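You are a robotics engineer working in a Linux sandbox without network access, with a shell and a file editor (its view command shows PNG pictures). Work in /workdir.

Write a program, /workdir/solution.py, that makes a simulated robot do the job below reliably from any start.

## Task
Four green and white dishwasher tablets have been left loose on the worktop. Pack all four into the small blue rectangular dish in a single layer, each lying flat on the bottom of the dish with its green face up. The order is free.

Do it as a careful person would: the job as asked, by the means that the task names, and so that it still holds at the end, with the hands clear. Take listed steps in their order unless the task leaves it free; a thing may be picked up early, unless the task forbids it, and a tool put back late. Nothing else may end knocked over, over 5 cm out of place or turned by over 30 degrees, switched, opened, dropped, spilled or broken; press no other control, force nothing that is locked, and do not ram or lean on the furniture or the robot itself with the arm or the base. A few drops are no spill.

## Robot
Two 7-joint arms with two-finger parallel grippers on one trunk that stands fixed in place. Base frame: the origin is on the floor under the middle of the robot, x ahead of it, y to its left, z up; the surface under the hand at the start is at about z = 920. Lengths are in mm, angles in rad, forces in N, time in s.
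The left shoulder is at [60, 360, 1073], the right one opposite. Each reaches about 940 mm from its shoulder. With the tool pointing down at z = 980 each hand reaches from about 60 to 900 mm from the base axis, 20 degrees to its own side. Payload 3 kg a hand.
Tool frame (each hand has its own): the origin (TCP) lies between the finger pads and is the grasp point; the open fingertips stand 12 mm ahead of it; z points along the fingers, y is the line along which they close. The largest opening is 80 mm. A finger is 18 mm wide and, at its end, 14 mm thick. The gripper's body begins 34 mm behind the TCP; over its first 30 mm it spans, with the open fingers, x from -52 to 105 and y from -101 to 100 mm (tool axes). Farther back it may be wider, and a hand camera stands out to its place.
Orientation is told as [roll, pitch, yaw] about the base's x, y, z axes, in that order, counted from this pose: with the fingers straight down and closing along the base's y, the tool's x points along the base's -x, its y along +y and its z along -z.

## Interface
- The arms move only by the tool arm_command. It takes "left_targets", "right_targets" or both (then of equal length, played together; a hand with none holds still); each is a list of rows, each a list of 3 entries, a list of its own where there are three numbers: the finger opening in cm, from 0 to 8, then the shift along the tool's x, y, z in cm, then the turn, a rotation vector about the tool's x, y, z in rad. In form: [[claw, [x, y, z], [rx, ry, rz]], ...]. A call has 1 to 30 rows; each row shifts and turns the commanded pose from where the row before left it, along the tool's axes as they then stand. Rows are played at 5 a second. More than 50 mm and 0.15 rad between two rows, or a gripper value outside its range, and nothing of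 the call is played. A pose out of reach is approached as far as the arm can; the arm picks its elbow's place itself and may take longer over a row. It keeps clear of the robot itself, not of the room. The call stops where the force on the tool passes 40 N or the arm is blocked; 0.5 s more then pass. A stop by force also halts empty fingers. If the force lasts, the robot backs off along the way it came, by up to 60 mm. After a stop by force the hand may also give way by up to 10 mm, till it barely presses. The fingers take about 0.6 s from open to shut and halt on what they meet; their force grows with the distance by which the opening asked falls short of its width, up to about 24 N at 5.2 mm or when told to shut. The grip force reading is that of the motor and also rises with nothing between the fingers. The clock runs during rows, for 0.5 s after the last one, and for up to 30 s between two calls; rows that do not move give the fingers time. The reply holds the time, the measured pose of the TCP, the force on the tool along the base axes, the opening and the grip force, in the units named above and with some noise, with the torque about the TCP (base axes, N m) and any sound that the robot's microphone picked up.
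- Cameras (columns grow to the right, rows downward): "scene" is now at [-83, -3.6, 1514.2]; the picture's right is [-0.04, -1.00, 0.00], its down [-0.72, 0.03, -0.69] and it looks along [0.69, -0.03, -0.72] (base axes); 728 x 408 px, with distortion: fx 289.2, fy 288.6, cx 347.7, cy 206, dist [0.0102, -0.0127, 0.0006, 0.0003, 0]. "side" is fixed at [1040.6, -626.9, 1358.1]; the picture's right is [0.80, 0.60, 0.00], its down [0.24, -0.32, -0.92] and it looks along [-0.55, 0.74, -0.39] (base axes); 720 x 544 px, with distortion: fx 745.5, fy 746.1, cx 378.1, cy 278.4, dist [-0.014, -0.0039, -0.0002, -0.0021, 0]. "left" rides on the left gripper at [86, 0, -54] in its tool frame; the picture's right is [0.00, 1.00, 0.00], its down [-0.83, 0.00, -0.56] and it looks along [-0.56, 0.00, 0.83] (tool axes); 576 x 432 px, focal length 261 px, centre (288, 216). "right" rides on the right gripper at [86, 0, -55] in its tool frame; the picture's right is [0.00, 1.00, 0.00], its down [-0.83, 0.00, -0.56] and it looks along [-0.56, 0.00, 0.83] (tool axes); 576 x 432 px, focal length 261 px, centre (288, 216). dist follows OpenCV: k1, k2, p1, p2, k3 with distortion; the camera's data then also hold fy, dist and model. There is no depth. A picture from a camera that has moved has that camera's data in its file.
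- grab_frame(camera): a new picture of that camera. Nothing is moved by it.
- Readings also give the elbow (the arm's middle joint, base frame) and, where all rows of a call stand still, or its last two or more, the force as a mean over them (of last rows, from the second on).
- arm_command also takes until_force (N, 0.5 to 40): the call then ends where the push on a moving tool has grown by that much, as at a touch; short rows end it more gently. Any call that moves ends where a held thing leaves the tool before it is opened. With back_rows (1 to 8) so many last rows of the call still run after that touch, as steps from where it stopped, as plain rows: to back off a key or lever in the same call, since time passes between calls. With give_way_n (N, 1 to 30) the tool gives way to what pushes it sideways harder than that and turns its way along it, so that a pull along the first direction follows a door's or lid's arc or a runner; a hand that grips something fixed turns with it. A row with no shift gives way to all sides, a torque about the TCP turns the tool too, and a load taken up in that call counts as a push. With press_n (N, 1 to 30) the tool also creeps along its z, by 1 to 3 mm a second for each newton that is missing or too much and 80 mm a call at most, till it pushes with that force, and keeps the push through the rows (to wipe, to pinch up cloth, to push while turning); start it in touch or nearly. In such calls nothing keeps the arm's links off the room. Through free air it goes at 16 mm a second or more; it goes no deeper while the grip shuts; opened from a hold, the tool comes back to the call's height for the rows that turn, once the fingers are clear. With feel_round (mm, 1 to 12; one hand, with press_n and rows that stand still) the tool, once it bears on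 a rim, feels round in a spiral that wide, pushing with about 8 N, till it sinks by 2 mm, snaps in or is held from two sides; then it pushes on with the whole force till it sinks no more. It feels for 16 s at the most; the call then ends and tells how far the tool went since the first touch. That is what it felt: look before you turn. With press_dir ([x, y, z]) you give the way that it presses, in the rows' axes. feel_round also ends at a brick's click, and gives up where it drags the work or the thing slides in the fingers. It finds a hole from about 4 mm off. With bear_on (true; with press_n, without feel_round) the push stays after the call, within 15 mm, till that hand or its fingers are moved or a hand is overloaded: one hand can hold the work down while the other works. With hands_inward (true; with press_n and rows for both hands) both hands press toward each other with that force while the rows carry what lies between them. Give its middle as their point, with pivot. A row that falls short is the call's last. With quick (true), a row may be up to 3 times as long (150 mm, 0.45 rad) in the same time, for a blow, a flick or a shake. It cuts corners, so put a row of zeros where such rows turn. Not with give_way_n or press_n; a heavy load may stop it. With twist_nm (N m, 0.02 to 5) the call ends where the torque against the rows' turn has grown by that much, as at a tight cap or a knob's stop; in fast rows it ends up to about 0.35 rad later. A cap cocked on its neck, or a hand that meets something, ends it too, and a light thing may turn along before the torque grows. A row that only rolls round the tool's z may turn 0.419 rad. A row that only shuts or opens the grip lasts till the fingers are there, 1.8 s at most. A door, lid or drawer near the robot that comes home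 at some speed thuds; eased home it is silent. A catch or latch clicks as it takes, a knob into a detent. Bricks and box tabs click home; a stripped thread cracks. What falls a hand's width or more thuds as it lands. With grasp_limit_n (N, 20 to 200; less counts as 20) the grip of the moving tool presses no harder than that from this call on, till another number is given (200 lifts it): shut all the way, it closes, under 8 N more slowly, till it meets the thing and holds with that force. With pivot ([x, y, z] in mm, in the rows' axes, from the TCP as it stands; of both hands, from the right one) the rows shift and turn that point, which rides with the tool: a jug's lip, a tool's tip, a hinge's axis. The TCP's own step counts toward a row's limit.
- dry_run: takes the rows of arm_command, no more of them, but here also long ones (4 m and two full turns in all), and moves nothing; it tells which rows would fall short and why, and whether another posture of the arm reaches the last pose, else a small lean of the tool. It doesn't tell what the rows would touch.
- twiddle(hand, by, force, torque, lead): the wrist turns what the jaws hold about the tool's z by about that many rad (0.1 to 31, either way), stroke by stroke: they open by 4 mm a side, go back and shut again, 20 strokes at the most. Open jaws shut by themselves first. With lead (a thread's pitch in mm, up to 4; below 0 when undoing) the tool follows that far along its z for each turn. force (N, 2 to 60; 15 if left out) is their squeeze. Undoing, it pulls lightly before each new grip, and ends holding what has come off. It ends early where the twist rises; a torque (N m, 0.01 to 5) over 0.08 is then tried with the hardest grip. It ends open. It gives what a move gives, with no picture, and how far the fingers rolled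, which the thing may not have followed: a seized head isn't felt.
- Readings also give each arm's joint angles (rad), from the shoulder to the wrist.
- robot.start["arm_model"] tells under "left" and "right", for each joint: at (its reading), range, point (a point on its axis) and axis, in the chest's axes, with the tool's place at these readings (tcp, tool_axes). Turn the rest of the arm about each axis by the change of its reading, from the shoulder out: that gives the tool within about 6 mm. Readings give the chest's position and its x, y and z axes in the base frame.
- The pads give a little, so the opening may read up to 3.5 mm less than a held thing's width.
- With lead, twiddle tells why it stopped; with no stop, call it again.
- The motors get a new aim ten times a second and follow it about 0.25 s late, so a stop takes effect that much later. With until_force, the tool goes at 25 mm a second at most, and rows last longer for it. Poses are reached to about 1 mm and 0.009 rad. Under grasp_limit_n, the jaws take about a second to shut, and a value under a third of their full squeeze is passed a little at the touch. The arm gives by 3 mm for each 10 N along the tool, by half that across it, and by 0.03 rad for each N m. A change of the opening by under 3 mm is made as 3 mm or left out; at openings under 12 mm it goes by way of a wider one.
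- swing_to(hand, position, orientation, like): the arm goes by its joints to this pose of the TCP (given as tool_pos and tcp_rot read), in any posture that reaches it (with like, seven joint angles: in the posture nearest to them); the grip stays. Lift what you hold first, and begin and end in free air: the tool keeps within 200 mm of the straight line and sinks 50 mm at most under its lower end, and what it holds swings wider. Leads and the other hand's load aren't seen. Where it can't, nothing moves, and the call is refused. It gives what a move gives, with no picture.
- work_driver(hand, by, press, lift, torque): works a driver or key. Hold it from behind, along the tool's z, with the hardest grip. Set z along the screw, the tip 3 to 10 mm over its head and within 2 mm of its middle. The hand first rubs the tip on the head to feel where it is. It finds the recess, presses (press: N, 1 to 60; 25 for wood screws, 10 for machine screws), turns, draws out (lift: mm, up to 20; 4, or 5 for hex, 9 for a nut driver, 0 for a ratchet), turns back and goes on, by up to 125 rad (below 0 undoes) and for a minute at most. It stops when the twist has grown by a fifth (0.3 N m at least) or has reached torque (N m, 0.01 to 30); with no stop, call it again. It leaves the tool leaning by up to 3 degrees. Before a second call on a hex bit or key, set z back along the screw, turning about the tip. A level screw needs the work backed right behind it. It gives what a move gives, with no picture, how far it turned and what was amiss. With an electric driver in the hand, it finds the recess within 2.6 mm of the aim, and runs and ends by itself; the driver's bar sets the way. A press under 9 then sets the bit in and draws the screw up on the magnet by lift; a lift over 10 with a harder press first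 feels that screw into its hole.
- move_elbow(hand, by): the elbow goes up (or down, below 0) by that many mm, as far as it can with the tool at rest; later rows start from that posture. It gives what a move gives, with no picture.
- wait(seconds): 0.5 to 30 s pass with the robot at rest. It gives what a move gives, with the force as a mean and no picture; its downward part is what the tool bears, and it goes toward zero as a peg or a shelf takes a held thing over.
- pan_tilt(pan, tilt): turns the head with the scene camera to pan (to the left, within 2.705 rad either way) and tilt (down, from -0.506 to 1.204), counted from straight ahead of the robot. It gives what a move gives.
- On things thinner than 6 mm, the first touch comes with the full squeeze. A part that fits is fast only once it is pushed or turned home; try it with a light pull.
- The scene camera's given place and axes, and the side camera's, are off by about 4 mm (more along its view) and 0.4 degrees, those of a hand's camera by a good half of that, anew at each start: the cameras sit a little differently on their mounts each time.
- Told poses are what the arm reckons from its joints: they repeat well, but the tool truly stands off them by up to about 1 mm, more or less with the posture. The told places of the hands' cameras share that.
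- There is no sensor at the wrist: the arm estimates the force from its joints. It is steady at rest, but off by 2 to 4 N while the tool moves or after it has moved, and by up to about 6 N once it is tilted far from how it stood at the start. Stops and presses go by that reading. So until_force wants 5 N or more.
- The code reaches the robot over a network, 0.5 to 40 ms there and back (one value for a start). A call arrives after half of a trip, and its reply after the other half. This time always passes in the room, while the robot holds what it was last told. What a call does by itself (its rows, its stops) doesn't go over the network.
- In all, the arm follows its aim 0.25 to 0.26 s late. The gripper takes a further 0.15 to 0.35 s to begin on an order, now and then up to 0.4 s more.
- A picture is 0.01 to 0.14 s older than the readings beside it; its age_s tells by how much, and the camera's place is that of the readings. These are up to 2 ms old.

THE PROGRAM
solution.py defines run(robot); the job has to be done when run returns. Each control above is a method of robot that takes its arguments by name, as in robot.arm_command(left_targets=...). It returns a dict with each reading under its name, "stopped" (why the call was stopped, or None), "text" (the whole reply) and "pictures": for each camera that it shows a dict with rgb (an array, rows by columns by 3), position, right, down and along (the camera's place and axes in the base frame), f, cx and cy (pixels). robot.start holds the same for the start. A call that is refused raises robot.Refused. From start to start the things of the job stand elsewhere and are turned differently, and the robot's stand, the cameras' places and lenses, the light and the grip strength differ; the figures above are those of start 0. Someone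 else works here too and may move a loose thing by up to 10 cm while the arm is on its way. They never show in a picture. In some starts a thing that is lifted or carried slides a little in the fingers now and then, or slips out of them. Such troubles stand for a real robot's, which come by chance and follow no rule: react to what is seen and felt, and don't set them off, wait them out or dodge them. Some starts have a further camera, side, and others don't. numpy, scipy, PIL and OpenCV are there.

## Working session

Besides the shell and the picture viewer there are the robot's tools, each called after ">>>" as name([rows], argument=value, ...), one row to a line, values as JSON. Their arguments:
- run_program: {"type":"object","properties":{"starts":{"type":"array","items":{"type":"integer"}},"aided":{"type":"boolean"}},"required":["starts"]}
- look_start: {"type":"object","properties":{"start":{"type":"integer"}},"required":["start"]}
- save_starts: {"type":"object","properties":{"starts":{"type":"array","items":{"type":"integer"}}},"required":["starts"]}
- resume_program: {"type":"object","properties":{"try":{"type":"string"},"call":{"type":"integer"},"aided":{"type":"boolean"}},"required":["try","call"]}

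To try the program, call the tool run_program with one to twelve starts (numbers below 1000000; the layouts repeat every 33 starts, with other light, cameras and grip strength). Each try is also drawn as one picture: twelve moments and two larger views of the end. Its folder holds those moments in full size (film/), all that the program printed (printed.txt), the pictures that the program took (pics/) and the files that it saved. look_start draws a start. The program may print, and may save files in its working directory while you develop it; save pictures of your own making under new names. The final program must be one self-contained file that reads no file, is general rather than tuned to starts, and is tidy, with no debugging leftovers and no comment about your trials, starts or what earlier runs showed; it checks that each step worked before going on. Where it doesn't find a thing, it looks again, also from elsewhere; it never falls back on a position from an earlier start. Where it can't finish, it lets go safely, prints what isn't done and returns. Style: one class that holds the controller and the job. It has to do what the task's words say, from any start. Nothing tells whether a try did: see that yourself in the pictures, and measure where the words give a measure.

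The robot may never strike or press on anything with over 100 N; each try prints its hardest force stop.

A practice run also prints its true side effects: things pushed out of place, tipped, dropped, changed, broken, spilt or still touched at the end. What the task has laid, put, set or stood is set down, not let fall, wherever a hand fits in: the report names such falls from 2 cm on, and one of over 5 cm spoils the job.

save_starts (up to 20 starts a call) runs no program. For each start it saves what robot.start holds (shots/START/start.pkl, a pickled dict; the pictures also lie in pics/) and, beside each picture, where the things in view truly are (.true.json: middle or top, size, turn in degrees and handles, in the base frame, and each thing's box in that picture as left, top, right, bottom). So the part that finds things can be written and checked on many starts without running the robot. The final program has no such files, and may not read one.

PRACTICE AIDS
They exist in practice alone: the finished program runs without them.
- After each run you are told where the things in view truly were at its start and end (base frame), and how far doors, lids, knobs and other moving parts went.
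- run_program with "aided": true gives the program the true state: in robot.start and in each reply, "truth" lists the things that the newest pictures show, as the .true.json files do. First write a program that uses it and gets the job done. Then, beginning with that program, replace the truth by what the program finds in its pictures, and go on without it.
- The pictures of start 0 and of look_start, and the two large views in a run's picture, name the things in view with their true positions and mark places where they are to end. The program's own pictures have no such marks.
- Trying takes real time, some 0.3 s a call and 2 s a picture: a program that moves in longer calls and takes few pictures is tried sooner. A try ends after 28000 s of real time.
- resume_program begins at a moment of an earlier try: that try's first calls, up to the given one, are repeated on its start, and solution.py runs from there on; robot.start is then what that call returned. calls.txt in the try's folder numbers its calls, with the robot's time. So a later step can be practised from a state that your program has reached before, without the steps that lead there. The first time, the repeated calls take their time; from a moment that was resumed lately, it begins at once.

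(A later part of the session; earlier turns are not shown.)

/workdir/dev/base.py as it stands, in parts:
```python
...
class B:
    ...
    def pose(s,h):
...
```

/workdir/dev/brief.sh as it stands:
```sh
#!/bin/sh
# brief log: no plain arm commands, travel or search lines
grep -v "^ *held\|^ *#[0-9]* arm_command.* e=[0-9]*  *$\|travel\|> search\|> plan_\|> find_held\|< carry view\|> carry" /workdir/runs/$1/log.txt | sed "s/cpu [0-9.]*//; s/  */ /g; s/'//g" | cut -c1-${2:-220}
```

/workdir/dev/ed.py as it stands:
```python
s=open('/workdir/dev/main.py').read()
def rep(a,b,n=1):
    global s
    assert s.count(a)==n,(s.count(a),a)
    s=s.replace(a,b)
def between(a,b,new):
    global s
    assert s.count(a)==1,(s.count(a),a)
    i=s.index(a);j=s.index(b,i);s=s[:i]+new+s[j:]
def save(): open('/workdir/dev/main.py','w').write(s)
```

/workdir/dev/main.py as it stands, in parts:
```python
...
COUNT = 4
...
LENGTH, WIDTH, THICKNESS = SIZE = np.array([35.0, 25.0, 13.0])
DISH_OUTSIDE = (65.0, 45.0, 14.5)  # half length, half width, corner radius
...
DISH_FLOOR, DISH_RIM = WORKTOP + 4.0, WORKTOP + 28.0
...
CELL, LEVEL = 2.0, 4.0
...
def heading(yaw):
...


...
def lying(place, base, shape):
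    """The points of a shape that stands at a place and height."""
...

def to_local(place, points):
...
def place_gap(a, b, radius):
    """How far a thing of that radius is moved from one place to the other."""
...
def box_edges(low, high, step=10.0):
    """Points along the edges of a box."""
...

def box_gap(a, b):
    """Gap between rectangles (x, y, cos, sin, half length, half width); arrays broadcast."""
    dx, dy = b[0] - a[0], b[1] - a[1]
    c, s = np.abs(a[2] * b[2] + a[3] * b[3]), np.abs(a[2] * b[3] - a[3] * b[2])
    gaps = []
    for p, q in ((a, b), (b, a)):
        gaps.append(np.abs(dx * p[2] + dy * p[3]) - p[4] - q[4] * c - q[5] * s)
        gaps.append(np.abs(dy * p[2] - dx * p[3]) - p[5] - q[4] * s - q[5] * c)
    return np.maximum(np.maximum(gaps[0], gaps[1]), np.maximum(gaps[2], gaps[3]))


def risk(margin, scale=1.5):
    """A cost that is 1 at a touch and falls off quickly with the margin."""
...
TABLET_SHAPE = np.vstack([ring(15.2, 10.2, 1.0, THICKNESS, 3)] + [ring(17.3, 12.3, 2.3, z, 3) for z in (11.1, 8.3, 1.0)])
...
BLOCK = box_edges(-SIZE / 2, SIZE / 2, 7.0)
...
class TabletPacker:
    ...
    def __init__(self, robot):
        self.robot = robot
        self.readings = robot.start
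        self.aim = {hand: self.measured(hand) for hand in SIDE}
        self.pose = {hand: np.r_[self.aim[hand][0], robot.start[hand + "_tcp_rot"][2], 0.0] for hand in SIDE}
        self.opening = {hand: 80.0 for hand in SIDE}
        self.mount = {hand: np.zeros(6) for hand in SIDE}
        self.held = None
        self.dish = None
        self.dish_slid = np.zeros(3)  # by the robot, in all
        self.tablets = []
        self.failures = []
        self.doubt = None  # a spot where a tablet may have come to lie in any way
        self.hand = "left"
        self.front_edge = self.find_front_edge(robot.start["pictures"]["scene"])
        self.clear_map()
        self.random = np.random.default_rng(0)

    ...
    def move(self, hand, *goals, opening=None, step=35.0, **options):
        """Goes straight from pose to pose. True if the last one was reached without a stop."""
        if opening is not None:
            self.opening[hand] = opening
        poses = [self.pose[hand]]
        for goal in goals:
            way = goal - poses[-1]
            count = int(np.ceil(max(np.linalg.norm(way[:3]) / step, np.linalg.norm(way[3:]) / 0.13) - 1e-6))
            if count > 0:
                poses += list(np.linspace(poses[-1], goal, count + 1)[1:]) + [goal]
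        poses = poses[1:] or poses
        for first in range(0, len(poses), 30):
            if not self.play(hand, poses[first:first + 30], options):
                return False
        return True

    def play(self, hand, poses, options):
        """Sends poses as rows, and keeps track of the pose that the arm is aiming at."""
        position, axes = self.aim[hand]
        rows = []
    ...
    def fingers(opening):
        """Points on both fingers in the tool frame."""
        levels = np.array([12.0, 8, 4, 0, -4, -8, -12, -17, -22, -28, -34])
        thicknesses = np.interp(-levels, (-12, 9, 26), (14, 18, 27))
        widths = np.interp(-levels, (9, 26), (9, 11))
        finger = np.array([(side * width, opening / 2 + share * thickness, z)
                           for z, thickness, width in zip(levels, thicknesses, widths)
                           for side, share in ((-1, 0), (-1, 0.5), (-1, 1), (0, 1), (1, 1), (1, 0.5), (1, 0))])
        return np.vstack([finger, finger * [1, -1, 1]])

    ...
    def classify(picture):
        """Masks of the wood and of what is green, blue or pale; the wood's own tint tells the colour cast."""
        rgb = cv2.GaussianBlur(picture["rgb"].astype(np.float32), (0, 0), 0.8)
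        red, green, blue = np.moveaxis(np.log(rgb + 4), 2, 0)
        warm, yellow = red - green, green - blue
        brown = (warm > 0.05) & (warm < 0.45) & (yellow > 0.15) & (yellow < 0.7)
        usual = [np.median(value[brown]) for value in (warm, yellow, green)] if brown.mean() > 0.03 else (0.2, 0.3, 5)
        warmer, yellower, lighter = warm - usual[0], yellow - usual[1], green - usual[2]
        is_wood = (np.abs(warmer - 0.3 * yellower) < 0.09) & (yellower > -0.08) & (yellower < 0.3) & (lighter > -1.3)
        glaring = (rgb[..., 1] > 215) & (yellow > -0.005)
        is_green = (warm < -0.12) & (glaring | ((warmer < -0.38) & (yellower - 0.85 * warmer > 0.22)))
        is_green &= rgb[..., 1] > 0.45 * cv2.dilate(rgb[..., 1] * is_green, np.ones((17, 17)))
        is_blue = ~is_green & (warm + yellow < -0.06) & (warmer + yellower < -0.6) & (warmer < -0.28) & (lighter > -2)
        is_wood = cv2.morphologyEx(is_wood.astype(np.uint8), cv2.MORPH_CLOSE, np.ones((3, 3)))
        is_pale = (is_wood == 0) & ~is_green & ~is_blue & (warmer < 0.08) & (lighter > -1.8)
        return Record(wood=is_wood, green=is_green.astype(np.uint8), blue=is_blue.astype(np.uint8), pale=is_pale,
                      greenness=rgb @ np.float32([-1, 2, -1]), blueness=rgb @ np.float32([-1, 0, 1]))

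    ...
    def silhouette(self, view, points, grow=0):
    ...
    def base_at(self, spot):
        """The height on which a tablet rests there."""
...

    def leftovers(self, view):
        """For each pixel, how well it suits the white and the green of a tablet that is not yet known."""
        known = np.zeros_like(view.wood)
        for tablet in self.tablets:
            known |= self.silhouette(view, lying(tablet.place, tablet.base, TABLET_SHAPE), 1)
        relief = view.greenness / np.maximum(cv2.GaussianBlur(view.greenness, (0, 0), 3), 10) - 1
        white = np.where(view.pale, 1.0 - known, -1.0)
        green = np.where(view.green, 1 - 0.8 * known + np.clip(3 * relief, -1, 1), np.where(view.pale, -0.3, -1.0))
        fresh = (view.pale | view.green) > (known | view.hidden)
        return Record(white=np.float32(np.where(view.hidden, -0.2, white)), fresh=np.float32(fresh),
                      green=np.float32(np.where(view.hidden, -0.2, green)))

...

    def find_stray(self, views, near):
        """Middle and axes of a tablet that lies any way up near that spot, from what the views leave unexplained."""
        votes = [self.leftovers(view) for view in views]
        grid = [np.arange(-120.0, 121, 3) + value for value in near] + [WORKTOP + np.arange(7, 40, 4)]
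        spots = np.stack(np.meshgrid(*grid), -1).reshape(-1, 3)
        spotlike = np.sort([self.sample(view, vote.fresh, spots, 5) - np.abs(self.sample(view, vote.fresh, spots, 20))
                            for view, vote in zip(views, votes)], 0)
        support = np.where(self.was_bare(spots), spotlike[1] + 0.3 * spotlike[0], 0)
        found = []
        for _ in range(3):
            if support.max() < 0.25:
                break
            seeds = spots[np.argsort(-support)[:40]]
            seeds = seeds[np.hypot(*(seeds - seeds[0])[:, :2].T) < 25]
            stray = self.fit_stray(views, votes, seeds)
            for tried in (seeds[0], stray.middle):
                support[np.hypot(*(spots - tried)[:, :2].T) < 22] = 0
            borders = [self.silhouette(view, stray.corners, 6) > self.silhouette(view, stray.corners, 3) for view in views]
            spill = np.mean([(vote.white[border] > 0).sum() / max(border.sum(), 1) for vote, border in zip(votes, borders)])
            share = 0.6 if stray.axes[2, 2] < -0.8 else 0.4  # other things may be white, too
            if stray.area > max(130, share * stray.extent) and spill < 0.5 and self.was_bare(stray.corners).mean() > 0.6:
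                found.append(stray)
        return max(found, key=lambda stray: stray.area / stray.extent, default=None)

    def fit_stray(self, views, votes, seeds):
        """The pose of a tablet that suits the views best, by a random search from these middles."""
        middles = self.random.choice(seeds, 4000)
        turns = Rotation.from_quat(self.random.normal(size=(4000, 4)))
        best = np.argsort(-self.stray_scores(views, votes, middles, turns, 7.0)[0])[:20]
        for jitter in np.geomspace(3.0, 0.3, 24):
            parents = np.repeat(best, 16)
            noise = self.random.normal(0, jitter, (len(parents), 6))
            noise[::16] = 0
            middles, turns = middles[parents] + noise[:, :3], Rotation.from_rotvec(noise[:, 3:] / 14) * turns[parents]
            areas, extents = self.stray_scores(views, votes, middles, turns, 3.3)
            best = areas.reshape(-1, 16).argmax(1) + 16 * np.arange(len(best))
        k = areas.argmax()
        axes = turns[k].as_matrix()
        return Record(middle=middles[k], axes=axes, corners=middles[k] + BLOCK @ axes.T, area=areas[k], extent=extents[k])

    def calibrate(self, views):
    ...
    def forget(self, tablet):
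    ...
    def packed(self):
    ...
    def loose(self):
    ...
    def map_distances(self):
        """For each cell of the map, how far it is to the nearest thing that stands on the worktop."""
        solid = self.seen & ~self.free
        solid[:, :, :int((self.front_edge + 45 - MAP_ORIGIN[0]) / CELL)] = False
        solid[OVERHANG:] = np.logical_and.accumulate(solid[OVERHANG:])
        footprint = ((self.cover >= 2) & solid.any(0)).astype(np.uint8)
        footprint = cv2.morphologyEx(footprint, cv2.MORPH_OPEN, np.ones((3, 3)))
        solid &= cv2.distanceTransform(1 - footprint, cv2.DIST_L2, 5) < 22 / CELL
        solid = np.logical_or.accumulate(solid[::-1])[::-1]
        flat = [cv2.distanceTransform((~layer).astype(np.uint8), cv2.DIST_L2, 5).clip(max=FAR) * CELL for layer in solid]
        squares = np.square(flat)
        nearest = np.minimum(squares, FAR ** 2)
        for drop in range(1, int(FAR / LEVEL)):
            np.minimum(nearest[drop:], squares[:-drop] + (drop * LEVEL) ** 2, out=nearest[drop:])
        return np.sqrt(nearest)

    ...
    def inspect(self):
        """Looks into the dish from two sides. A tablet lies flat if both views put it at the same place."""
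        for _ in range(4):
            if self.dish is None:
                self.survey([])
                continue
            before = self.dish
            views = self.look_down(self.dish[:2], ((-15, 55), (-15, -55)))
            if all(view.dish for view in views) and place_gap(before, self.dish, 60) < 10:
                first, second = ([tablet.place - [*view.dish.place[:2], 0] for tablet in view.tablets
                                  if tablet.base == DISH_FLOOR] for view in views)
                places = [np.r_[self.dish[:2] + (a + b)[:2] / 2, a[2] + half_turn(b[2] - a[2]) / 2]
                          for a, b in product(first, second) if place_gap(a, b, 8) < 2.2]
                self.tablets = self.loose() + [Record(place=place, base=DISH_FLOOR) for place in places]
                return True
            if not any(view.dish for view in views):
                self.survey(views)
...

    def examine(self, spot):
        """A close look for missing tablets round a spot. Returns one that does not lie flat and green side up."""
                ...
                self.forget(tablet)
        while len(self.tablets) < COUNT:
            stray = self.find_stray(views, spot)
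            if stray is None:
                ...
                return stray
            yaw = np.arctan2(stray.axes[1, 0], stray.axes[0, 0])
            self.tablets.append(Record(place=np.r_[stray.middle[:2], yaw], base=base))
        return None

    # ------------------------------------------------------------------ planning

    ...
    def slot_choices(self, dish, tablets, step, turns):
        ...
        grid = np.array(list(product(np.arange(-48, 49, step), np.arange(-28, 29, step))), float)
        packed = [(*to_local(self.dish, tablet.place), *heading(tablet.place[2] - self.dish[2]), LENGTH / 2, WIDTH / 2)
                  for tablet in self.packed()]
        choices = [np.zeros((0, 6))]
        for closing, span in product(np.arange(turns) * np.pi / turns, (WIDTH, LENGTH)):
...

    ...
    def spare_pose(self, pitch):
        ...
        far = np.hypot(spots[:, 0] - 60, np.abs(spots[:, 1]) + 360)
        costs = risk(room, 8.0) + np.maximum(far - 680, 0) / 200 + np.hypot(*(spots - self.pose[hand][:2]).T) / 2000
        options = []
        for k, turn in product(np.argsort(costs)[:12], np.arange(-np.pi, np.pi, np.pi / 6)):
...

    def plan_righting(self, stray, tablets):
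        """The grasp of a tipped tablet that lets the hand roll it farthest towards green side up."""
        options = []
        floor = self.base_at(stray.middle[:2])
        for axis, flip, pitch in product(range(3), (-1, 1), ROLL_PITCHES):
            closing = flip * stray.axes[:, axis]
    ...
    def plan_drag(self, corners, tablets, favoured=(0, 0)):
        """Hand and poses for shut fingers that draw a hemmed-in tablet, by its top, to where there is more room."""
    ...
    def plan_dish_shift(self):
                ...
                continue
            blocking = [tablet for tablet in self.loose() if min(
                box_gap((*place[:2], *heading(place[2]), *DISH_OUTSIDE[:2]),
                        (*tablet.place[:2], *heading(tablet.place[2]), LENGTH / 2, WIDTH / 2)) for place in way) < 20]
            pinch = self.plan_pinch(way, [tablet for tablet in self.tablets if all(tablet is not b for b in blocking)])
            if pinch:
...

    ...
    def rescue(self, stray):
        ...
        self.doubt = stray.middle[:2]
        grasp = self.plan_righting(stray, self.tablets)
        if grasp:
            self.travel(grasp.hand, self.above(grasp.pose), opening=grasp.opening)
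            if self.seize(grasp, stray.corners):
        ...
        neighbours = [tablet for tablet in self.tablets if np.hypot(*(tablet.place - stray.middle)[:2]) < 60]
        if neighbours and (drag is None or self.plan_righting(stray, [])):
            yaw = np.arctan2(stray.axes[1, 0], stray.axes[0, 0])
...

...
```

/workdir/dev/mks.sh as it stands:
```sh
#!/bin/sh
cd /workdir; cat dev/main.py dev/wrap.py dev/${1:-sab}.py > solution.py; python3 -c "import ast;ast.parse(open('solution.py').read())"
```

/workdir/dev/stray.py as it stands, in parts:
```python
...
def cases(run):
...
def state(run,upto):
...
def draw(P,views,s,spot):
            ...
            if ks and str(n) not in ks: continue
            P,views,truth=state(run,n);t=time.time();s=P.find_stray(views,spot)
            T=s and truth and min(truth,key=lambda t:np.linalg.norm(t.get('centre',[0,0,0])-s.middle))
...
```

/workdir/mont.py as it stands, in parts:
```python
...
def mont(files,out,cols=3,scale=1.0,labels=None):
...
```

```bash
cd /workdir; sh dev/brief.sh 016_start135 420 | grep -n "view \(5[7-9]\|6[0-9]\|7[0-5]\) \|SABOT\|> pick\|> set_down\|> examine\|find_stray {" | sed 's/err\[[^]]*\]//g; s/dish ([^)]*)/dish/; s/, 92\([04]\).0, /b\1/g' | awk -F: '$1>150' | cut -c1-200 | head -42
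```

```text
156: view 58 left dish None [] known 1 1
157: > set_down t=294.4 [[525.03 134.62 935.23 -1.82 -0.03]] 
161: view 59 left dish [([527.06 137. 2.9 ]b0), ([710. 79.82 2.9 ]b4), ([749.62 60.34 1.85]b4)] known 2 1
162: view 60 left dish [([710.35 78.5 2.91]b4), ([749.6 59.42 1.86]b4)] known 1 1
164: > examine t=304.6 [[525.03 134.62]] 
165: view 61 left dish None [([540.25 2.4 6.05]b0), ([526.83 136.48 2.92]b0), ([710.61 78.41 2.89]b4), ([750.07 58.96 1.85]b4)] known 2 2
166: view 62 left dish None [([539.79 2.46 2.91]b0), ([527.03 136.42 2.91]b0)] known 2 2
167: view 63 left dish None [([539.09 1.85 2.89]b0), ([525.84 135.53 2.92]b0)] known 2 2
168: view 64 left dish None [([525.95 135.94 2.92]b0), ([710.43 77.59 2.89]b4), ([750.06 58.08 1.85]b4)] known 2 2
171: > pick t=311.6 [{hand=left, pose=[525.95 135.94 934.5 -1.8 0. ], span=35.00, opening=49.00, cost=0.01}] 
172: view 65 left dish None [([525.55 135.5 2.92]b0)] known 2 2
176: view 66 left dish [([709.52 78.88 2.89]b4), ([748.9 59.59 1.86]b4)] known 1 2
177: SABOTAGE [40. -1.] -25
179: view 67 left dish [([749.58 59.99 1.85]b4)] known 1 2
181: view 68 left dish [([749.45 58.87 1.84]b4)] known 0 2
183: > examine t=339.1 [[711.47 83.39]] 
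184: view 69 left dish [([539.76 3.46 2.91]b0), ([708.29 90.42 2.83]b4), ([750.05 59.86 1.85]b4)] known 1 1
185: view 70 left dish None [([540.33 2.91 2.91]b0), ([750.1 58.93 5. ]b4)] known 1 1
186: view 71 left dish [([539.71 2.82 2.91]b0), ([711.55 77.94 2.83]b4), ([749.53 58.78 1.84]b4)] known 1 1
187: view 72 left dish [([706.56 82.21 2.78]b4), ([749.89 59.58 1.85]b4)] known 1 1
189: < find_stray {middle=[710.94 84.8 942.5 ], axes=[[-0.94 -0.33 0.05] [ 0.33 -0.94 -0.06] [ 0.07 -0.04 1. ]]} 
196: view 73 left dish None [([537.5 3.2 2.92]b0)] known 1 1
197: > set_down t=363.7 [[522.81 135.98 934.96 -0.34 0.27]] 
202: view 74 left dish [([749.64 59.96 1.86]b4)] known 0 1
204: view 75 left dish [([749.51 59.3 1.86]b4)] known 0 1
206: > examine t=376.0 [[523.2 135.6]] 
212: < find_stray {middle=[528.14 134.45 937.05], axes=[[ 0.94 0.34 0.06] [-0.34 0.94 -0.05] [-0.07 0.03 1. ]]} 
220: > set_down t=397.0 [[524.69 135.14 935.31 -3.49 -0.07]] 
229: > examine t=406.4 [[524.5 134.8]] 
235: < find_stray {middle=[525.58 134.89 936.62], axes=[[ 0.94 0.33 -0.05] [-0.33 0.94 0.01] [ 0.05 0.01 1. ]]} 
243: > set_down t=428.0 [[525.07 135.38 934.82 -3.48 0.05]] 
252: > examine t=437.5 [[525. 136.]] 
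258: < find_stray {middle=[524.68 136.29 936.52], axes=[[-0.94 -0.33 0.09] [ 0.32 -0.94 -0.06] [ 0.1 -0.02 0.99]]} 
266: > set_down t=462.6 [[523.96 135.19 934.79 -0.33 0.1 ]] 
275: > examine t=474.5 [[524.2 134.4]] 
281: < find_stray {middle=[525.6 135.22 936.97], axes=[[-0.93 -0.35 0.08] [ 0.34 -0.94 -0.05] [ 0.1 -0.02 0.99]]} 
289: > set_down t=497.5 [[524.18 135.56 934.81 -0.35 0.1 ]] 
292: > set_down t=502.9 [[509.18 135.56 934.81 -0.35 0.1 ]] 
301: > examine t=515.2 [[509. 135.2]] 
307: < find_stray {middle=[526.73 134.42 928.97], axes=[[-0.92 -0.35 0.18] [ 0.34 -0.94 -0.06] [ 0.19 0.01 0.98]]} 
309: < find_stray {middle=[499.56 140.01 937.18], axes=[[-0.5 0.32 0.8 ] [ 0.19 0.95 -0.26] [-0.85 0.02 -0.53]]} 
317: > set_down t=545.2 [[ 504.17 -117.51 943.47 -3.47 -0.8 ]] 
```

```bash
cd /workdir; grep -n "#35[3-9] \|#37[0-5] \|#41[3-9] " -B1 runs/016_start135/log.txt | sed 's/  */ /g' | cut -c1-150 | grep -v "^--"; grep -h "STOP the held" runs/01[0-6]*/log.txt | sed 's/  */ /g' | awk '{for(i=1;i<=NF;i++) if($i ~ /^w=/) printf "%s ", $i}'
```

```text
949- #352 arm_command l n=1 t=576.6 p=[ 380.4 480. 1119.6] r=[ 0. -0. 0.] F=[ 0.6 0. -0.6] w=80.0 e=1369 
950: #353 arm_command r n=12 t=579.6 p=[ 498. -119.2 982.6] r=[-0. -0.52 1.26] F=[-0.9 -0.8 0.8] w=49.9 e=1396 
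952- > seize t=579.6 
953: #354 arm_command r n=1 t=580.3 p=[ 499. -118.9 982.2] r=[ 0. -0.52 1.26] F=[-1.7 -1.6 1.4] w=49.9 e=1396 
954: #355 arm_command r n=10 t=582.9 p=[ 498.3 -119.7 937.9] r=[ 0. -0.52 1.26] F=[0.4 1.2 1.6] w=49.9 e=1389 
955- held [ 4.4 -0.4 -11.1] 180
956: #356 arm_command r n=1 t=584.0 p=[ 498.3 -119.1 938.1] r=[ 0. -0.52 1.26] F=[-0.1 -0.8 2.1] w=34.5 e=1389 
961- held [ 3.9 1.6 -46.6] 180
962: #357 arm_command r n=15 t=585.4 p=[ 499.3 -119.2 973.6] r=[ 0. -0.38 1.26] F=[-1.1 -0.5 -1.5] w=25.5 e=1394 STOP stopped in row 5 (right hand): t
967- > travel t=585.4 [right, [ 698.92 27.26 1060.17 2.94 -0.42]] {'opening': 80.0}
968: #358 arm_command r n=16 t=589.1 p=[ 699.2 27.1 1060. ] r=[0. 0.42 2.94] F=[-0.1 -0.1 1.7] w=80.0 e=1310 
1000- > travel t=599.3 [right, [ 496.53 -117.29 982.39 1.25 0.52]] {'opening': np.float64(49.00149400657324)}
1001: #370 arm_command r n=15 t=608.6 p=[ 496.2 -116.6 982.4] r=[ 0. -0.52 1.25] F=[-0.4 -0.4 0.5] w=49.0 e=1396 
1003- > seize t=608.6 
1004: #371 arm_command r n=1 t=609.3 p=[ 497.1 -117.3 982.2] r=[ 0. -0.52 1.25] F=[-1. 0.5 -0.3] w=49.0 e=1396 
1005: #372 arm_command r n=10 t=611.9 p=[ 496.6 -118. 937.5] r=[ 0. -0.52 1.25] F=[0. 1. 1.3] w=49.0 e=1389 
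1006- held [ 3.4 -0.4 -10.7] 180
1007: #373 arm_command r n=1 t=613.8 p=[ 496.6 -117.1 937.7] r=[ 0. -0.52 1.25] F=[-0.1 0.3 1.3] w=34.5 e=1389 
1012- held [ -6. -3.8 -47.6] 180
1013: #374 arm_command r n=15 t=615.2 p=[ 500.3 -118.1 974.6] r=[-0. -0.29 1.25] F=[-0.9 -0.3 1.4] w=24.6 e=1394 STOP stopped in row 5 (right hand): t
1018- > travel t=615.2 [right, [ 703.66 21.52 1060.17 3.06 -0.42]] {'opening': 80.0}
1019: #375 arm_command r n=16 t=619.0 p=[ 703.4 22. 1059.7] r=[0.01 0.42 3.06] F=[-0.2 1.7 -0.1] w=80.0 e=1313 
1117- #412 arm_command l n=1 t=686.7 p=[ 510. -137.3 983.1] r=[-0. 0.8 -2.38] F=[-0.2 -0.3 0.3] w=48.9 e=1214 
1118: #413 arm_command l n=10 t=689.3 p=[ 510.6 -136.8 938.1] r=[ 0.01 0.81 -2.37] F=[ 1.4 -0.2 -0.4] w=48.9 e=1195 
1119- held [-4.6 0.2 -5.1] 90
1120: #414 arm_command l n=1 t=690.5 p=[ 510.5 -137. 938.1] r=[-0. 0.8 -2.38] F=[ 1. -0.3 0.1] w=34.8 e=1196 
1125- held [ 4.3 -0. -5.6] 14
1126: #415 arm_command l n=15 t=694.1 p=[ 513.1 -133. 980.6] r=[-0. -0.52 -2.37] F=[-0.3 0.8 -0.7] w=34.8 e=1295 
1131- held [ 4.2 0.1 -5.3] 14
1132: #417 arm_command l n=1 t=695.0 p=[ 513. -133. 980.3] r=[-0. -0.52 -2.37] F=[-0.3 0.9 -0.6] w=34.8 e=1295 
1133- held [-20.4 3.3 -37.6] 0
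1134: #418 arm_command l n=10 t=696.1 p=[ 513.1 -131.9 964.6] r=[-0. -0.52 -2.37] F=[1.1 1.2 0.9] w=24.8 e=1290 STOP stopped in row 4 (left hand): the
1135- held [-20.9 3.3 -82.3] 0
1136: #419 arm_command l n=4 t=697.4 p=[ 512.7 -132.2 1009.3] r=[-0. -0.52 -2.37] F=[0.9 1.5 0.2] w=27.8 e=1302 
```

```bash
cd /workdir; python3 - <<'E'
exec(open('/workdir/dev/ed.py').read())
between('''        levels = np.array([12.0, 8, 4''','''        return np.vstack([finger, finger * [1, -1, 1]])''','''        levels = np.array([8.0, 4, 0, -4, -8, -12, -17, -22, -28, -34])
        thicknesses = np.interp(-levels, (-12, 9, 26), (14, 18, 27))
        widths = np.interp(-levels, (9, 26), (9, 11))
        shank = [(side * width, share * thickness, z) for z, thickness, width in zip(levels, thicknesses, widths)
                 for side, share in ((-1, 0), (-1, 0.5), (-1, 1), (0, 1), (1, 1), (1, 0.5), (1, 0))]
        finger = np.vstack([box_edges((-9, 0, 12), (9, 14, 12), 3.0), shank]) + [0, opening / 2, 0]
''')
between('''        while len(self.tablets) < COUNT:
            stray = self.find_stray''','''    # ------------------------------------------------------------------ planning''','''        count = len(self.tablets)
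        stray = self.fill_in(views, spot)
        # Tablets that hide each other are told apart better once the others are known.
        for guess in self.tablets[count:]:
            if stray is None:
                self.forget(guess)
                stray = self.fill_in(views, spot)
        return stray

    def fill_in(self, views, spot):
        """Adds the missing tablets that the views show lying flat, until one turns up that does not."""
        while len(self.tablets) < COUNT:
            stray = self.find_stray(views, spot)
            if stray is None:
                return None
            place = np.r_[stray.middle[:2], np.arctan2(stray.axes[1, 0], stray.axes[0, 0])]
            base = self.base_at(place[:2])
            flat = stray.axes[2, 2] > np.cos(0.2) and abs(stray.middle[2] - base - THICKNESS / 2) < 3
            if not flat or any(box_gap(footprint(place), footprint(other.place)) < -4 for other in self.tablets):
                return stray
            self.tablets.append(Record(place=place, base=base))
        return None

''')
rep('''def box_gap(a, b):''','''def footprint(place, half_length=LENGTH / 2, half_width=WIDTH / 2):
    """The rectangle that a thing takes up at a place."""
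    return (*place[:2], *heading(place[2]), half_length, half_width)


def box_gap(a, b):''')
rep('''            blocking = [tablet for tablet in self.loose() if min(
                box_gap((*place[:2], *heading(place[2]), *DISH_OUTSIDE[:2]),
                        (*tablet.place[:2], *heading(tablet.place[2]), LENGTH / 2, WIDTH / 2)) for place in way) < 20]
''','''            blocking = [tablet for tablet in self.loose() if any(
                box_gap(footprint(place, *DISH_OUTSIDE[:2]), footprint(tablet.place)) < 20 for place in way)]
''')
rep('''        packed = [(*to_local(self.dish, tablet.place), *heading(tablet.place[2] - self.dish[2]), LENGTH / 2, WIDTH / 2)
                  for tablet in self.packed()]
''','''        packed = [footprint((*to_local(self.dish, tablet.place), tablet.place[2] - self.dish[2])) for tablet in self.packed()]
''')
rep('''        footprint = ((self.cover >= 2) & solid.any(0)).astype(np.uint8)
        footprint = cv2.morphologyEx(footprint, cv2.MORPH_OPEN, np.ones((3, 3)))
        solid &= cv2.distanceTransform(1 - footprint, cv2.DIST_L2, 5) < 22 / CELL
''','''        covered = ((self.cover >= 2) & solid.any(0)).astype(np.uint8)
        covered = cv2.morphologyEx(covered, cv2.MORPH_OPEN, np.ones((3, 3)))
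        solid &= cv2.distanceTransform(1 - covered, cv2.DIST_L2, 5) < 22 / CELL
''')
rep('''        floor = self.base_at(stray.middle[:2])
        for axis, flip''','''        floor, lowest = self.base_at(stray.middle[:2]), stray.corners[:, 2].min()
        if lowest > floor + 6:
            floor = max(floor + THICKNESS + 1, lowest)
        for axis, flip''')
rep('''        costs = risk(room, 8.0) + np.maximum(far - 680, 0) / 200 + np.hypot(*(spots - self.pose[hand][:2]).T) / 2000
''','''        way = np.hypot(*(spots - self.pose[hand][:2]).T)
        costs = risk(room, 8.0) + np.maximum(far - 680, 0) / 200 + way / 2000 + (way < 70)
''')
rep('''        grasp = self.plan_righting(stray, self.tablets)
        if grasp:
''','''        misses = sum(np.hypot(*(tried[:2] - stray.middle[:2])) < 20 for _, tried in self.failures)
        # Drawn this way, it slides off what it leans on, or falls over onto its white side.
        favoured = stray.axes[:2, 2] * (1 if stray.axes[2, 2] > 0.5 else -1)
        drag = self.plan_drag(stray.corners, self.tablets, favoured)
        grasp = self.plan_righting(stray, self.tablets)
        if grasp and (misses % 3 < 2 or drag is None):
''')
rep('''            return True
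        # Drawn this way, it slides off what it leans on, or falls over onto its white side.
        favoured = stray.axes[:2, 2] * (1 if stray.axes[2, 2] > 0.5 else -1)
        drag = self.plan_drag(stray.corners, self.tablets, favoured)
        neighbours''','''            return True
        neighbours''')
rep('''        if neighbours and (drag is None or self.plan_righting(stray, [])):''','''        if neighbours and grasp is None and (drag is None or self.plan_righting(stray, [])):''')
save()
E
cat > /tmp/t.py <<'E'
import sys;sys.path.insert(0,'/workdir/dev')
from stray import *
for run,n in (('runs/016_start162',62),('runs/016_start161',54),('runs/014_start130',40),('runs/013_start130',31),('runs/016_start135',72)):
    spot=dict(cases(run))[n]
    P,views,truth=state(run,n)
    P.look_round=lambda s:views
    s=P.examine(spot);print(len(P.tablets),s and (s.middle,np.degrees(np.arccos(s.axes[2,2])).round(),s.area/s.extent),[t['centre'] for t in truth])
    if s:
        g=P.plan_righting(s,P.tablets);print('   ',g and (g.hand,g.pose,g.span,round(g.opening),g.end_pitch,round(g.cost,2)))
        g=P.plan_drag(s.corners,P.tablets);print('   ',g and g.poses[[0,-1]].ravel())
E
python3 /tmp/t.py | sed 's/np.float64//g'
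```

```text
2 (array([664. , -62.8, 934.9]), (5.0), (0.7524403057990967)) [[654.0, -65.0, 939.0], [702.0, -46.0, 931.0], [678.0, -53.0, 931.0], [676.0, 4.0, 931.0]]
    ('right', array([667. , -61.9, 942.2,   0.3,  -0.4]), (25.0), 34, (-0.37510783020223576), (0.29))
    [667.  -62.8 954.8   0.    0.  681.  -62.8 954.8   0.    0. ]
3 (array([744.8,  57.7, 936.5]), (84.0), (0.7914180697029973)) [[785.0, 39.0, 931.0], [745.0, 57.0, 936.0], [767.0, 3.0, 931.0], [717.0, -244.0, 927.0]]
    None
    [746.3  55.1 961.7  -1.6   0.  760.3  30.8 961.7  -1.6   0. ]
3 (array([728.1,  14.2, 942.2]), (1.0), (0.559713121882486)) [[706.0, 12.0, 931.0], [709.0, -31.0, 931.0], [727.0, 15.0, 944.0], [737.0, -4.0, 931.0]]
    ('right', array([729.3,  13.1, 954. ,  -0.8,  -0.2]), (35.0), 49, (-0.2141819823567427), (0.21))
    [729.6  16.8 961.   -1.    0.  736.6  28.9 961.   -1.    0. ]
2 (array([699.7,   5.5, 942.7]), (1.0), (1.0382125771492268)) [[742.0, -4.0, 931.0], [706.0, 7.0, 931.0], [715.0, 42.0, 931.0], [697.0, 6.0, 944.0]]
    ('left', array([699.7,   5.5, 952.5,  -0.3,   0. ]), (25.0), 39, (0.011492775407503677), (0.19))
    [702.3   4.  961.6  -3.7   0.  726.6 -10.  961.6  -3.7   0. ]
2 (array([710.9,  84.8, 942.6]), (4.0), (0.9534417651401073)) [[749.0, 58.0, 931.0], [710.0, 84.0, 944.0], [710.0, 78.0, 931.0], [539.0, 2.0, 927.0]]
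    ('left', array([709.4,  85.3, 954. ,  -3.5,  -0.2]), (25.0), 39, (-0.2740338911837871), (0.13))
    [713.5  83.3 962.7   0.    0.  737.7  69.3 962.7   0.    0. ]
```

```bash
cd /workdir; python3 - <<'E'
exec(open('/workdir/dev/ed.py').read())
between('''        count = len(self.tablets)
        stray = self.fill_in''','''    # ------------------------------------------------------------------ planning''','''        tipped = []
        for stray in self.find_strays(views, spot):
            base = self.base_at(stray.place[:2])
            flat = stray.axes[2, 2] > np.cos(0.2) and abs(stray.middle[2] - base - THICKNESS / 2) < 3
            if flat and all(box_gap(footprint(stray.place), footprint(other.place)) > -4 for other in self.tablets):
                self.tablets.append(Record(place=stray.place, base=base))
            else:
                tipped.append(stray)
        return max(tipped, key=lambda stray: stray.middle[2], default=None)

''')
rep('''    def leftovers(self, view):
        """For each pixel, how well it suits the white and the green of a tablet that is not yet known."""
        known = np.zeros_like(view.wood)
        for tablet in self.tablets:
            known |= self.silhouette(view, lying(tablet.place, tablet.base, TABLET_SHAPE), 1)
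''','''    def leftovers(self, view, shapes):
        """For each pixel, how well it suits the white and the green of a tablet other than these shapes."""
        known = np.zeros_like(view.wood)
        for shape in shapes:
            known |= self.silhouette(view, shape, 1)
''')
rep('''    def find_stray(self, views, near):
        """Middle and axes of a tablet that lies any way up near that spot, from what the views leave unexplained."""
        votes = [self.leftovers(view) for view in views]
''','''    def find_strays(self, views, near):
        """The missing tablets near a spot. Where there are several, each is fitted again once the others are known."""
        strays = []
        while len(self.tablets) + len(strays) < COUNT:
            stray = self.find_stray(views, near, strays)
            if stray is None:
                break
            strays.append(stray)
        for _ in range(len(strays) if len(strays) > 1 else 0):
            first, *others = strays
            strays = others + [self.find_stray(views, near, others) or first]
        return strays

    def find_stray(self, views, near, others):
        """One more tablet that lies any way up near that spot, from what the views leave unexplained."""
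        shapes = [lying(tablet.place, tablet.base, TABLET_SHAPE) for tablet in self.tablets]
        votes = [self.leftovers(view, shapes + [other.corners for other in others]) for view in views]
''')
rep('''        return Record(middle=middles[k], axes=axes, corners=middles[k] + BLOCK @ axes.T, area=areas[k], extent=extents[k])''',
'''        return Record(middle=middles[k], axes=axes, corners=middles[k] + BLOCK @ axes.T, area=areas[k],
                      extent=extents[k], place=np.r_[middles[k, :2], np.arctan2(axes[1, 0], axes[0, 0])])''')
rep('''            yaw = np.arctan2(stray.axes[1, 0], stray.axes[0, 0])
            self.tablets.append(Record(place=np.r_[stray.middle[:2], yaw], base''','''            self.tablets.append(Record(place=stray.place, base''')
save()
E
sed -i 's/P.find_stray(views,spot)/P.find_stray(views,spot,[])/' dev/stray.py
python3 /tmp/t.py | sed 's/np.float64//g'
```

```text
2 (array([664. , -62.8, 934.9]), (5.0), (0.7524403057990967)) [[654.0, -65.0, 939.0], [702.0, -46.0, 931.0], [678.0, -53.0, 931.0], [676.0, 4.0, 931.0]]
    ('right', array([667. , -61.9, 942.2,   0.3,  -0.4]), (25.0), 34, (-0.37510783020223576), (0.29))
    [667.  -62.8 954.8   0.    0.  681.  -62.8 954.8   0.    0. ]
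3 (array([744.8,  57.7, 936.5]), (84.0), (0.7914180697029973)) [[785.0, 39.0, 931.0], [745.0, 57.0, 936.0], [767.0, 3.0, 931.0], [717.0, -244.0, 927.0]]
    None
    [746.3  55.1 961.7  -1.6   0.  760.3  30.8 961.7  -1.6   0. ]
3 (array([728.2,  14.3, 941.8]), (0.0), (0.566723535826773)) [[706.0, 12.0, 931.0], [709.0, -31.0, 931.0], [727.0, 15.0, 944.0], [737.0, -4.0, 931.0]]
    ('right', array([729.4,  13.2, 954. ,   2.4,   0.2]), (35.0), 49, (0.20592671665295673), (0.21))
    [729.7  16.9 960.4  -1.    0.  736.7  29.1 960.4  -1.    0. ]
2 (array([699.7,   5.5, 942.7]), (1.0), (1.0382125771492268)) [[742.0, -4.0, 931.0], [706.0, 7.0, 931.0], [715.0, 42.0, 931.0], [697.0, 6.0, 944.0]]
    ('left', array([699.7,   5.5, 952.5,  -0.3,   0. ]), (25.0), 39, (0.011492775407503677), (0.19))
    [702.3   4.  961.6  -3.7   0.  726.6 -10.  961.6  -3.7   0. ]
2 (array([710.9,  84.8, 942.6]), (4.0), (0.9534417651401073)) [[749.0, 58.0, 931.0], [710.0, 84.0, 944.0], [710.0, 78.0, 931.0], [539.0, 2.0, 927.0]]
    ('left', array([709.4,  85.3, 954. ,  -3.5,  -0.2]), (25.0), 39, (-0.2740338911837871), (0.13))
    [713.5  83.3 962.7   0.    0.  737.7  69.3 962.7   0.    0. ]
```

```bash
cd /workdir; python3 - <<'E'
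exec(open('/workdir/dev/ed.py').read())
between('''        """The missing tablets near a spot. Where''','''    def find_stray(self''','''        """The missing tablets near a spot. As they may hide each other, each is fitted again with the others known."""
        strays = [Record(corners=lying(tablet.place, tablet.base, TABLET_SHAPE)) for tablet in self.unconfirmed]
        strays = strays[:max(COUNT - len(self.tablets), 0)]
        while len(self.tablets) + len(strays) < COUNT:
            stray = self.find_stray(views, near, strays)
            if stray is None:
                break
            strays.append(stray)
        for _ in range(len(strays) if len(strays) > 1 or self.unconfirmed else 0):
            stray = self.find_stray(views, near, strays[1:])
            strays = strays[1:] + ([stray] if stray else [])
        return strays

''')
rep('''        self.tablets = []
        self.failures''','''        self.tablets = []
        self.unconfirmed = []  # were packed, but did not show clearly at the last look
        self.failures''')
rep('''                self.tablets = self.loose() + [Record(place=place, base=DISH_FLOOR) for place in places]
''','''                self.unconfirmed = [tablet for tablet in self.packed()
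                                    if all(place_gap(tablet.place, place, 0) > 12 for place in places)]
                self.tablets = self.loose() + [Record(place=place, base=DISH_FLOOR) for place in places]
''')
save()
E
cat > /tmp/t.py <<'E'
import sys;sys.path.insert(0,'/workdir/dev')
from stray import *
for run,n,u in (('runs/016_start162',62,[677,-54.5,1.63]),('runs/014_start130',40,[739,-4.3,2.71]),('runs/013_start130',31,[707.5,6.5,2.74]),('runs/016_start135',72,[710.4,78.5,2.9])):
    spot=dict(cases(run))[n]
    P,views,truth=state(run,n)
    P.look_round=lambda s:views
    P.unconfirmed=[NS(place=np.array(u),base=924.)]
    s=P.examine(spot);print(len(P.tablets),s and (s.middle,np.degrees(np.arccos(s.axes[2,2])).round(),s.area/s.extent),[t['centre'] for t in truth])
    if s:
        g=P.plan_righting(s,P.tablets);print('   ',g and (g.hand,g.pose,g.span,round(g.opening),g.end_pitch,round(g.cost,2)))
        g=P.plan_drag(s.corners,P.tablets);print('   ',g and g.poses[[0,-1]].ravel())
E
python3 /tmp/t.py | sed 's/np.float64//g'
```

```text
3 (array([661.4, -63.8, 933.3]), (7.0), (0.4915117882958464)) [[654.0, -65.0, 939.0], [702.0, -46.0, 931.0], [678.0, -53.0, 931.0], [676.0, 4.0, 931.0]]
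    ('right', array([658.3, -64.6, 940.9,   3.4,   0.3]), (25.0), 34, (0.357834644900075), (0.96))
    [664.  -62.3 953.4  -0.    0.  676.2 -55.3 953.4  -0.    0. ]
3 (array([728.3,  14.3, 942.5]), (1.0), (0.5672934686892073)) [[706.0, 12.0, 931.0], [709.0, -31.0, 931.0], [727.0, 15.0, 944.0], [737.0, -4.0, 931.0]]
    ('right', array([729.5,  13.2, 954. ,   2.4,   0.2]), (35.0), 49, (0.2158836572729822), (0.21))
    [729.8  16.9 961.3  -1.    0.  736.8  29.  961.3  -1.    0. ]
2 (array([699.8,   5.6, 943.2]), (1.0), (1.0359155064794474)) [[742.0, -4.0, 931.0], [706.0, 7.0, 931.0], [715.0, 42.0, 931.0], [697.0, 6.0, 944.0]]
    ('left', array([699.8,   5.6, 952.5,  -3.4,   0. ]), (25.0), 39, (0.014575779918179151), (0.19))
    [702.4   4.1 961.9  -3.7   0.  726.7  -9.9 961.9  -3.7   0. ]
2 (array([711. ,  84.9, 942.7]), (8.0), (0.9551754868283374)) [[749.0, 58.0, 931.0], [710.0, 84.0, 944.0], [710.0, 78.0, 931.0], [539.0, 2.0, 927.0]]
    ('left', array([709.5,  85.4, 954. ,  -0.3,   0.2]), (25.0), 40, (0.32420550806164117), (0.16))
    [713.6  83.4 963.9  -0.    0.  737.8  69.4 963.9  -0.    0. ]
```

```bash
cd /workdir; python3 - <<'E'
exec(open('/workdir/dev/ed.py').read())
rep('''        is_green = (warm < -0.12) & (glaring | ((warmer < -0.38) & (yellower - 0.85 * warmer > 0.22)))
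        is_green &= rgb[..., 1] > 0.45 * cv2.dilate(rgb[..., 1] * is_green, np.ones((17, 17)))
''','''        greenish = (warm < -0.12) & (glaring | ((warmer < -0.38) & (yellower - 0.85 * warmer > 0.22)))
        is_green = greenish & (rgb[..., 1] > 0.45 * cv2.dilate(rgb[..., 1] * greenish, np.ones((17, 17))))
''')
rep('''blue=is_blue.astype(np.uint8), pale=is_pale,
                      greenness''','''blue=is_blue.astype(np.uint8), pale=is_pale,
                      greenish=greenish, greenness''')
rep('''        green = np.where(view.green, 1 - 0.8 * known + np.clip(3 * relief, -1, 1), np.where(view.pale, -0.3, -1.0))
''','''        green = np.select([view.green > 0, view.greenish, view.pale],
                          [1 - 0.8 * known + np.clip(3 * relief, -1, 1), 0.6 - 0.6 * known, -0.3], -1.0)
''')
save()
E
python3 /tmp/t.py | sed 's/np.float64//g' | grep -v "^ "; cat > /tmp/u.py <<'E'
import sys;sys.path.insert(0,'/workdir/dev')
from stray import *
run,n='runs/016_start162',62
spot=dict(cases(run))[n]
P,views,truth=state(run,n)
P.unconfirmed=[NS(place=np.array([677,-54.5,1.63]),base=924.)]
S=P.find_strays(views,spot);s=max(S,key=lambda s:s.middle[2])
ims=draw(P,views,s,spot)
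for v in views:
    im=v.picture['rgb'];im=im.copy();im[:]=0;im[v.greenish]=(0,120,0);im[v.green>0]=(0,255,0);im[v.pale]=255;im[(v.blue>0)&~v.greenish]=(0,0,255);v.picture['rgb']=im
mont(ims+draw(P,views,s,spot),'/tmp/a.png',4,1.0)
E
python3 /tmp/u.py
```

```text
3 (array([653. , -66.1, 936.6]), (27.0), (0.6897122999010027)) [[654.0, -65.0, 939.0], [702.0, -46.0, 931.0], [678.0, -53.0, 931.0], [676.0, 4.0, 931.0]]
3 (array([728.3,  14.4, 942.1]), (0.0), (0.5755975019238176)) [[706.0, 12.0, 931.0], [709.0, -31.0, 931.0], [727.0, 15.0, 944.0], [737.0, -4.0, 931.0]]
3 (array([699.7,   5.5, 943.8]), (3.0), (0.5908061492489521)) [[742.0, -4.0, 931.0], [706.0, 7.0, 931.0], [715.0, 42.0, 931.0], [697.0, 6.0, 944.0]]
2 (array([710.9,  84.6, 943.9]), (6.0), (0.9766636843356721)) [[749.0, 58.0, 931.0], [710.0, 84.0, 944.0], [710.0, 78.0, 931.0], [539.0, 2.0, 927.0]]
```

```bash
cd /workdir; sh dev/mks.sh; cat > dev/verdict.py <<'E'
"""end state of tries from the last picture's truth (aided) """
import sys,glob,pickle,numpy as np
for run in sorted(sum([glob.glob('runs/'+a) for a in sys.argv[1:]],[])):
    print(run, sorted(x.split('/')[-1] for x in glob.glob(run+'/*') if 'snap' not in x))
E
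python3 dev/verdict.py 016_start162; rm -rf runs/01[25]_*
```

```text
runs/016_start162 ['calls.txt', 'film', 'film.png', 'log.txt', 'pics', 'printed.txt', 'solution.py', 'start.pkl']
```

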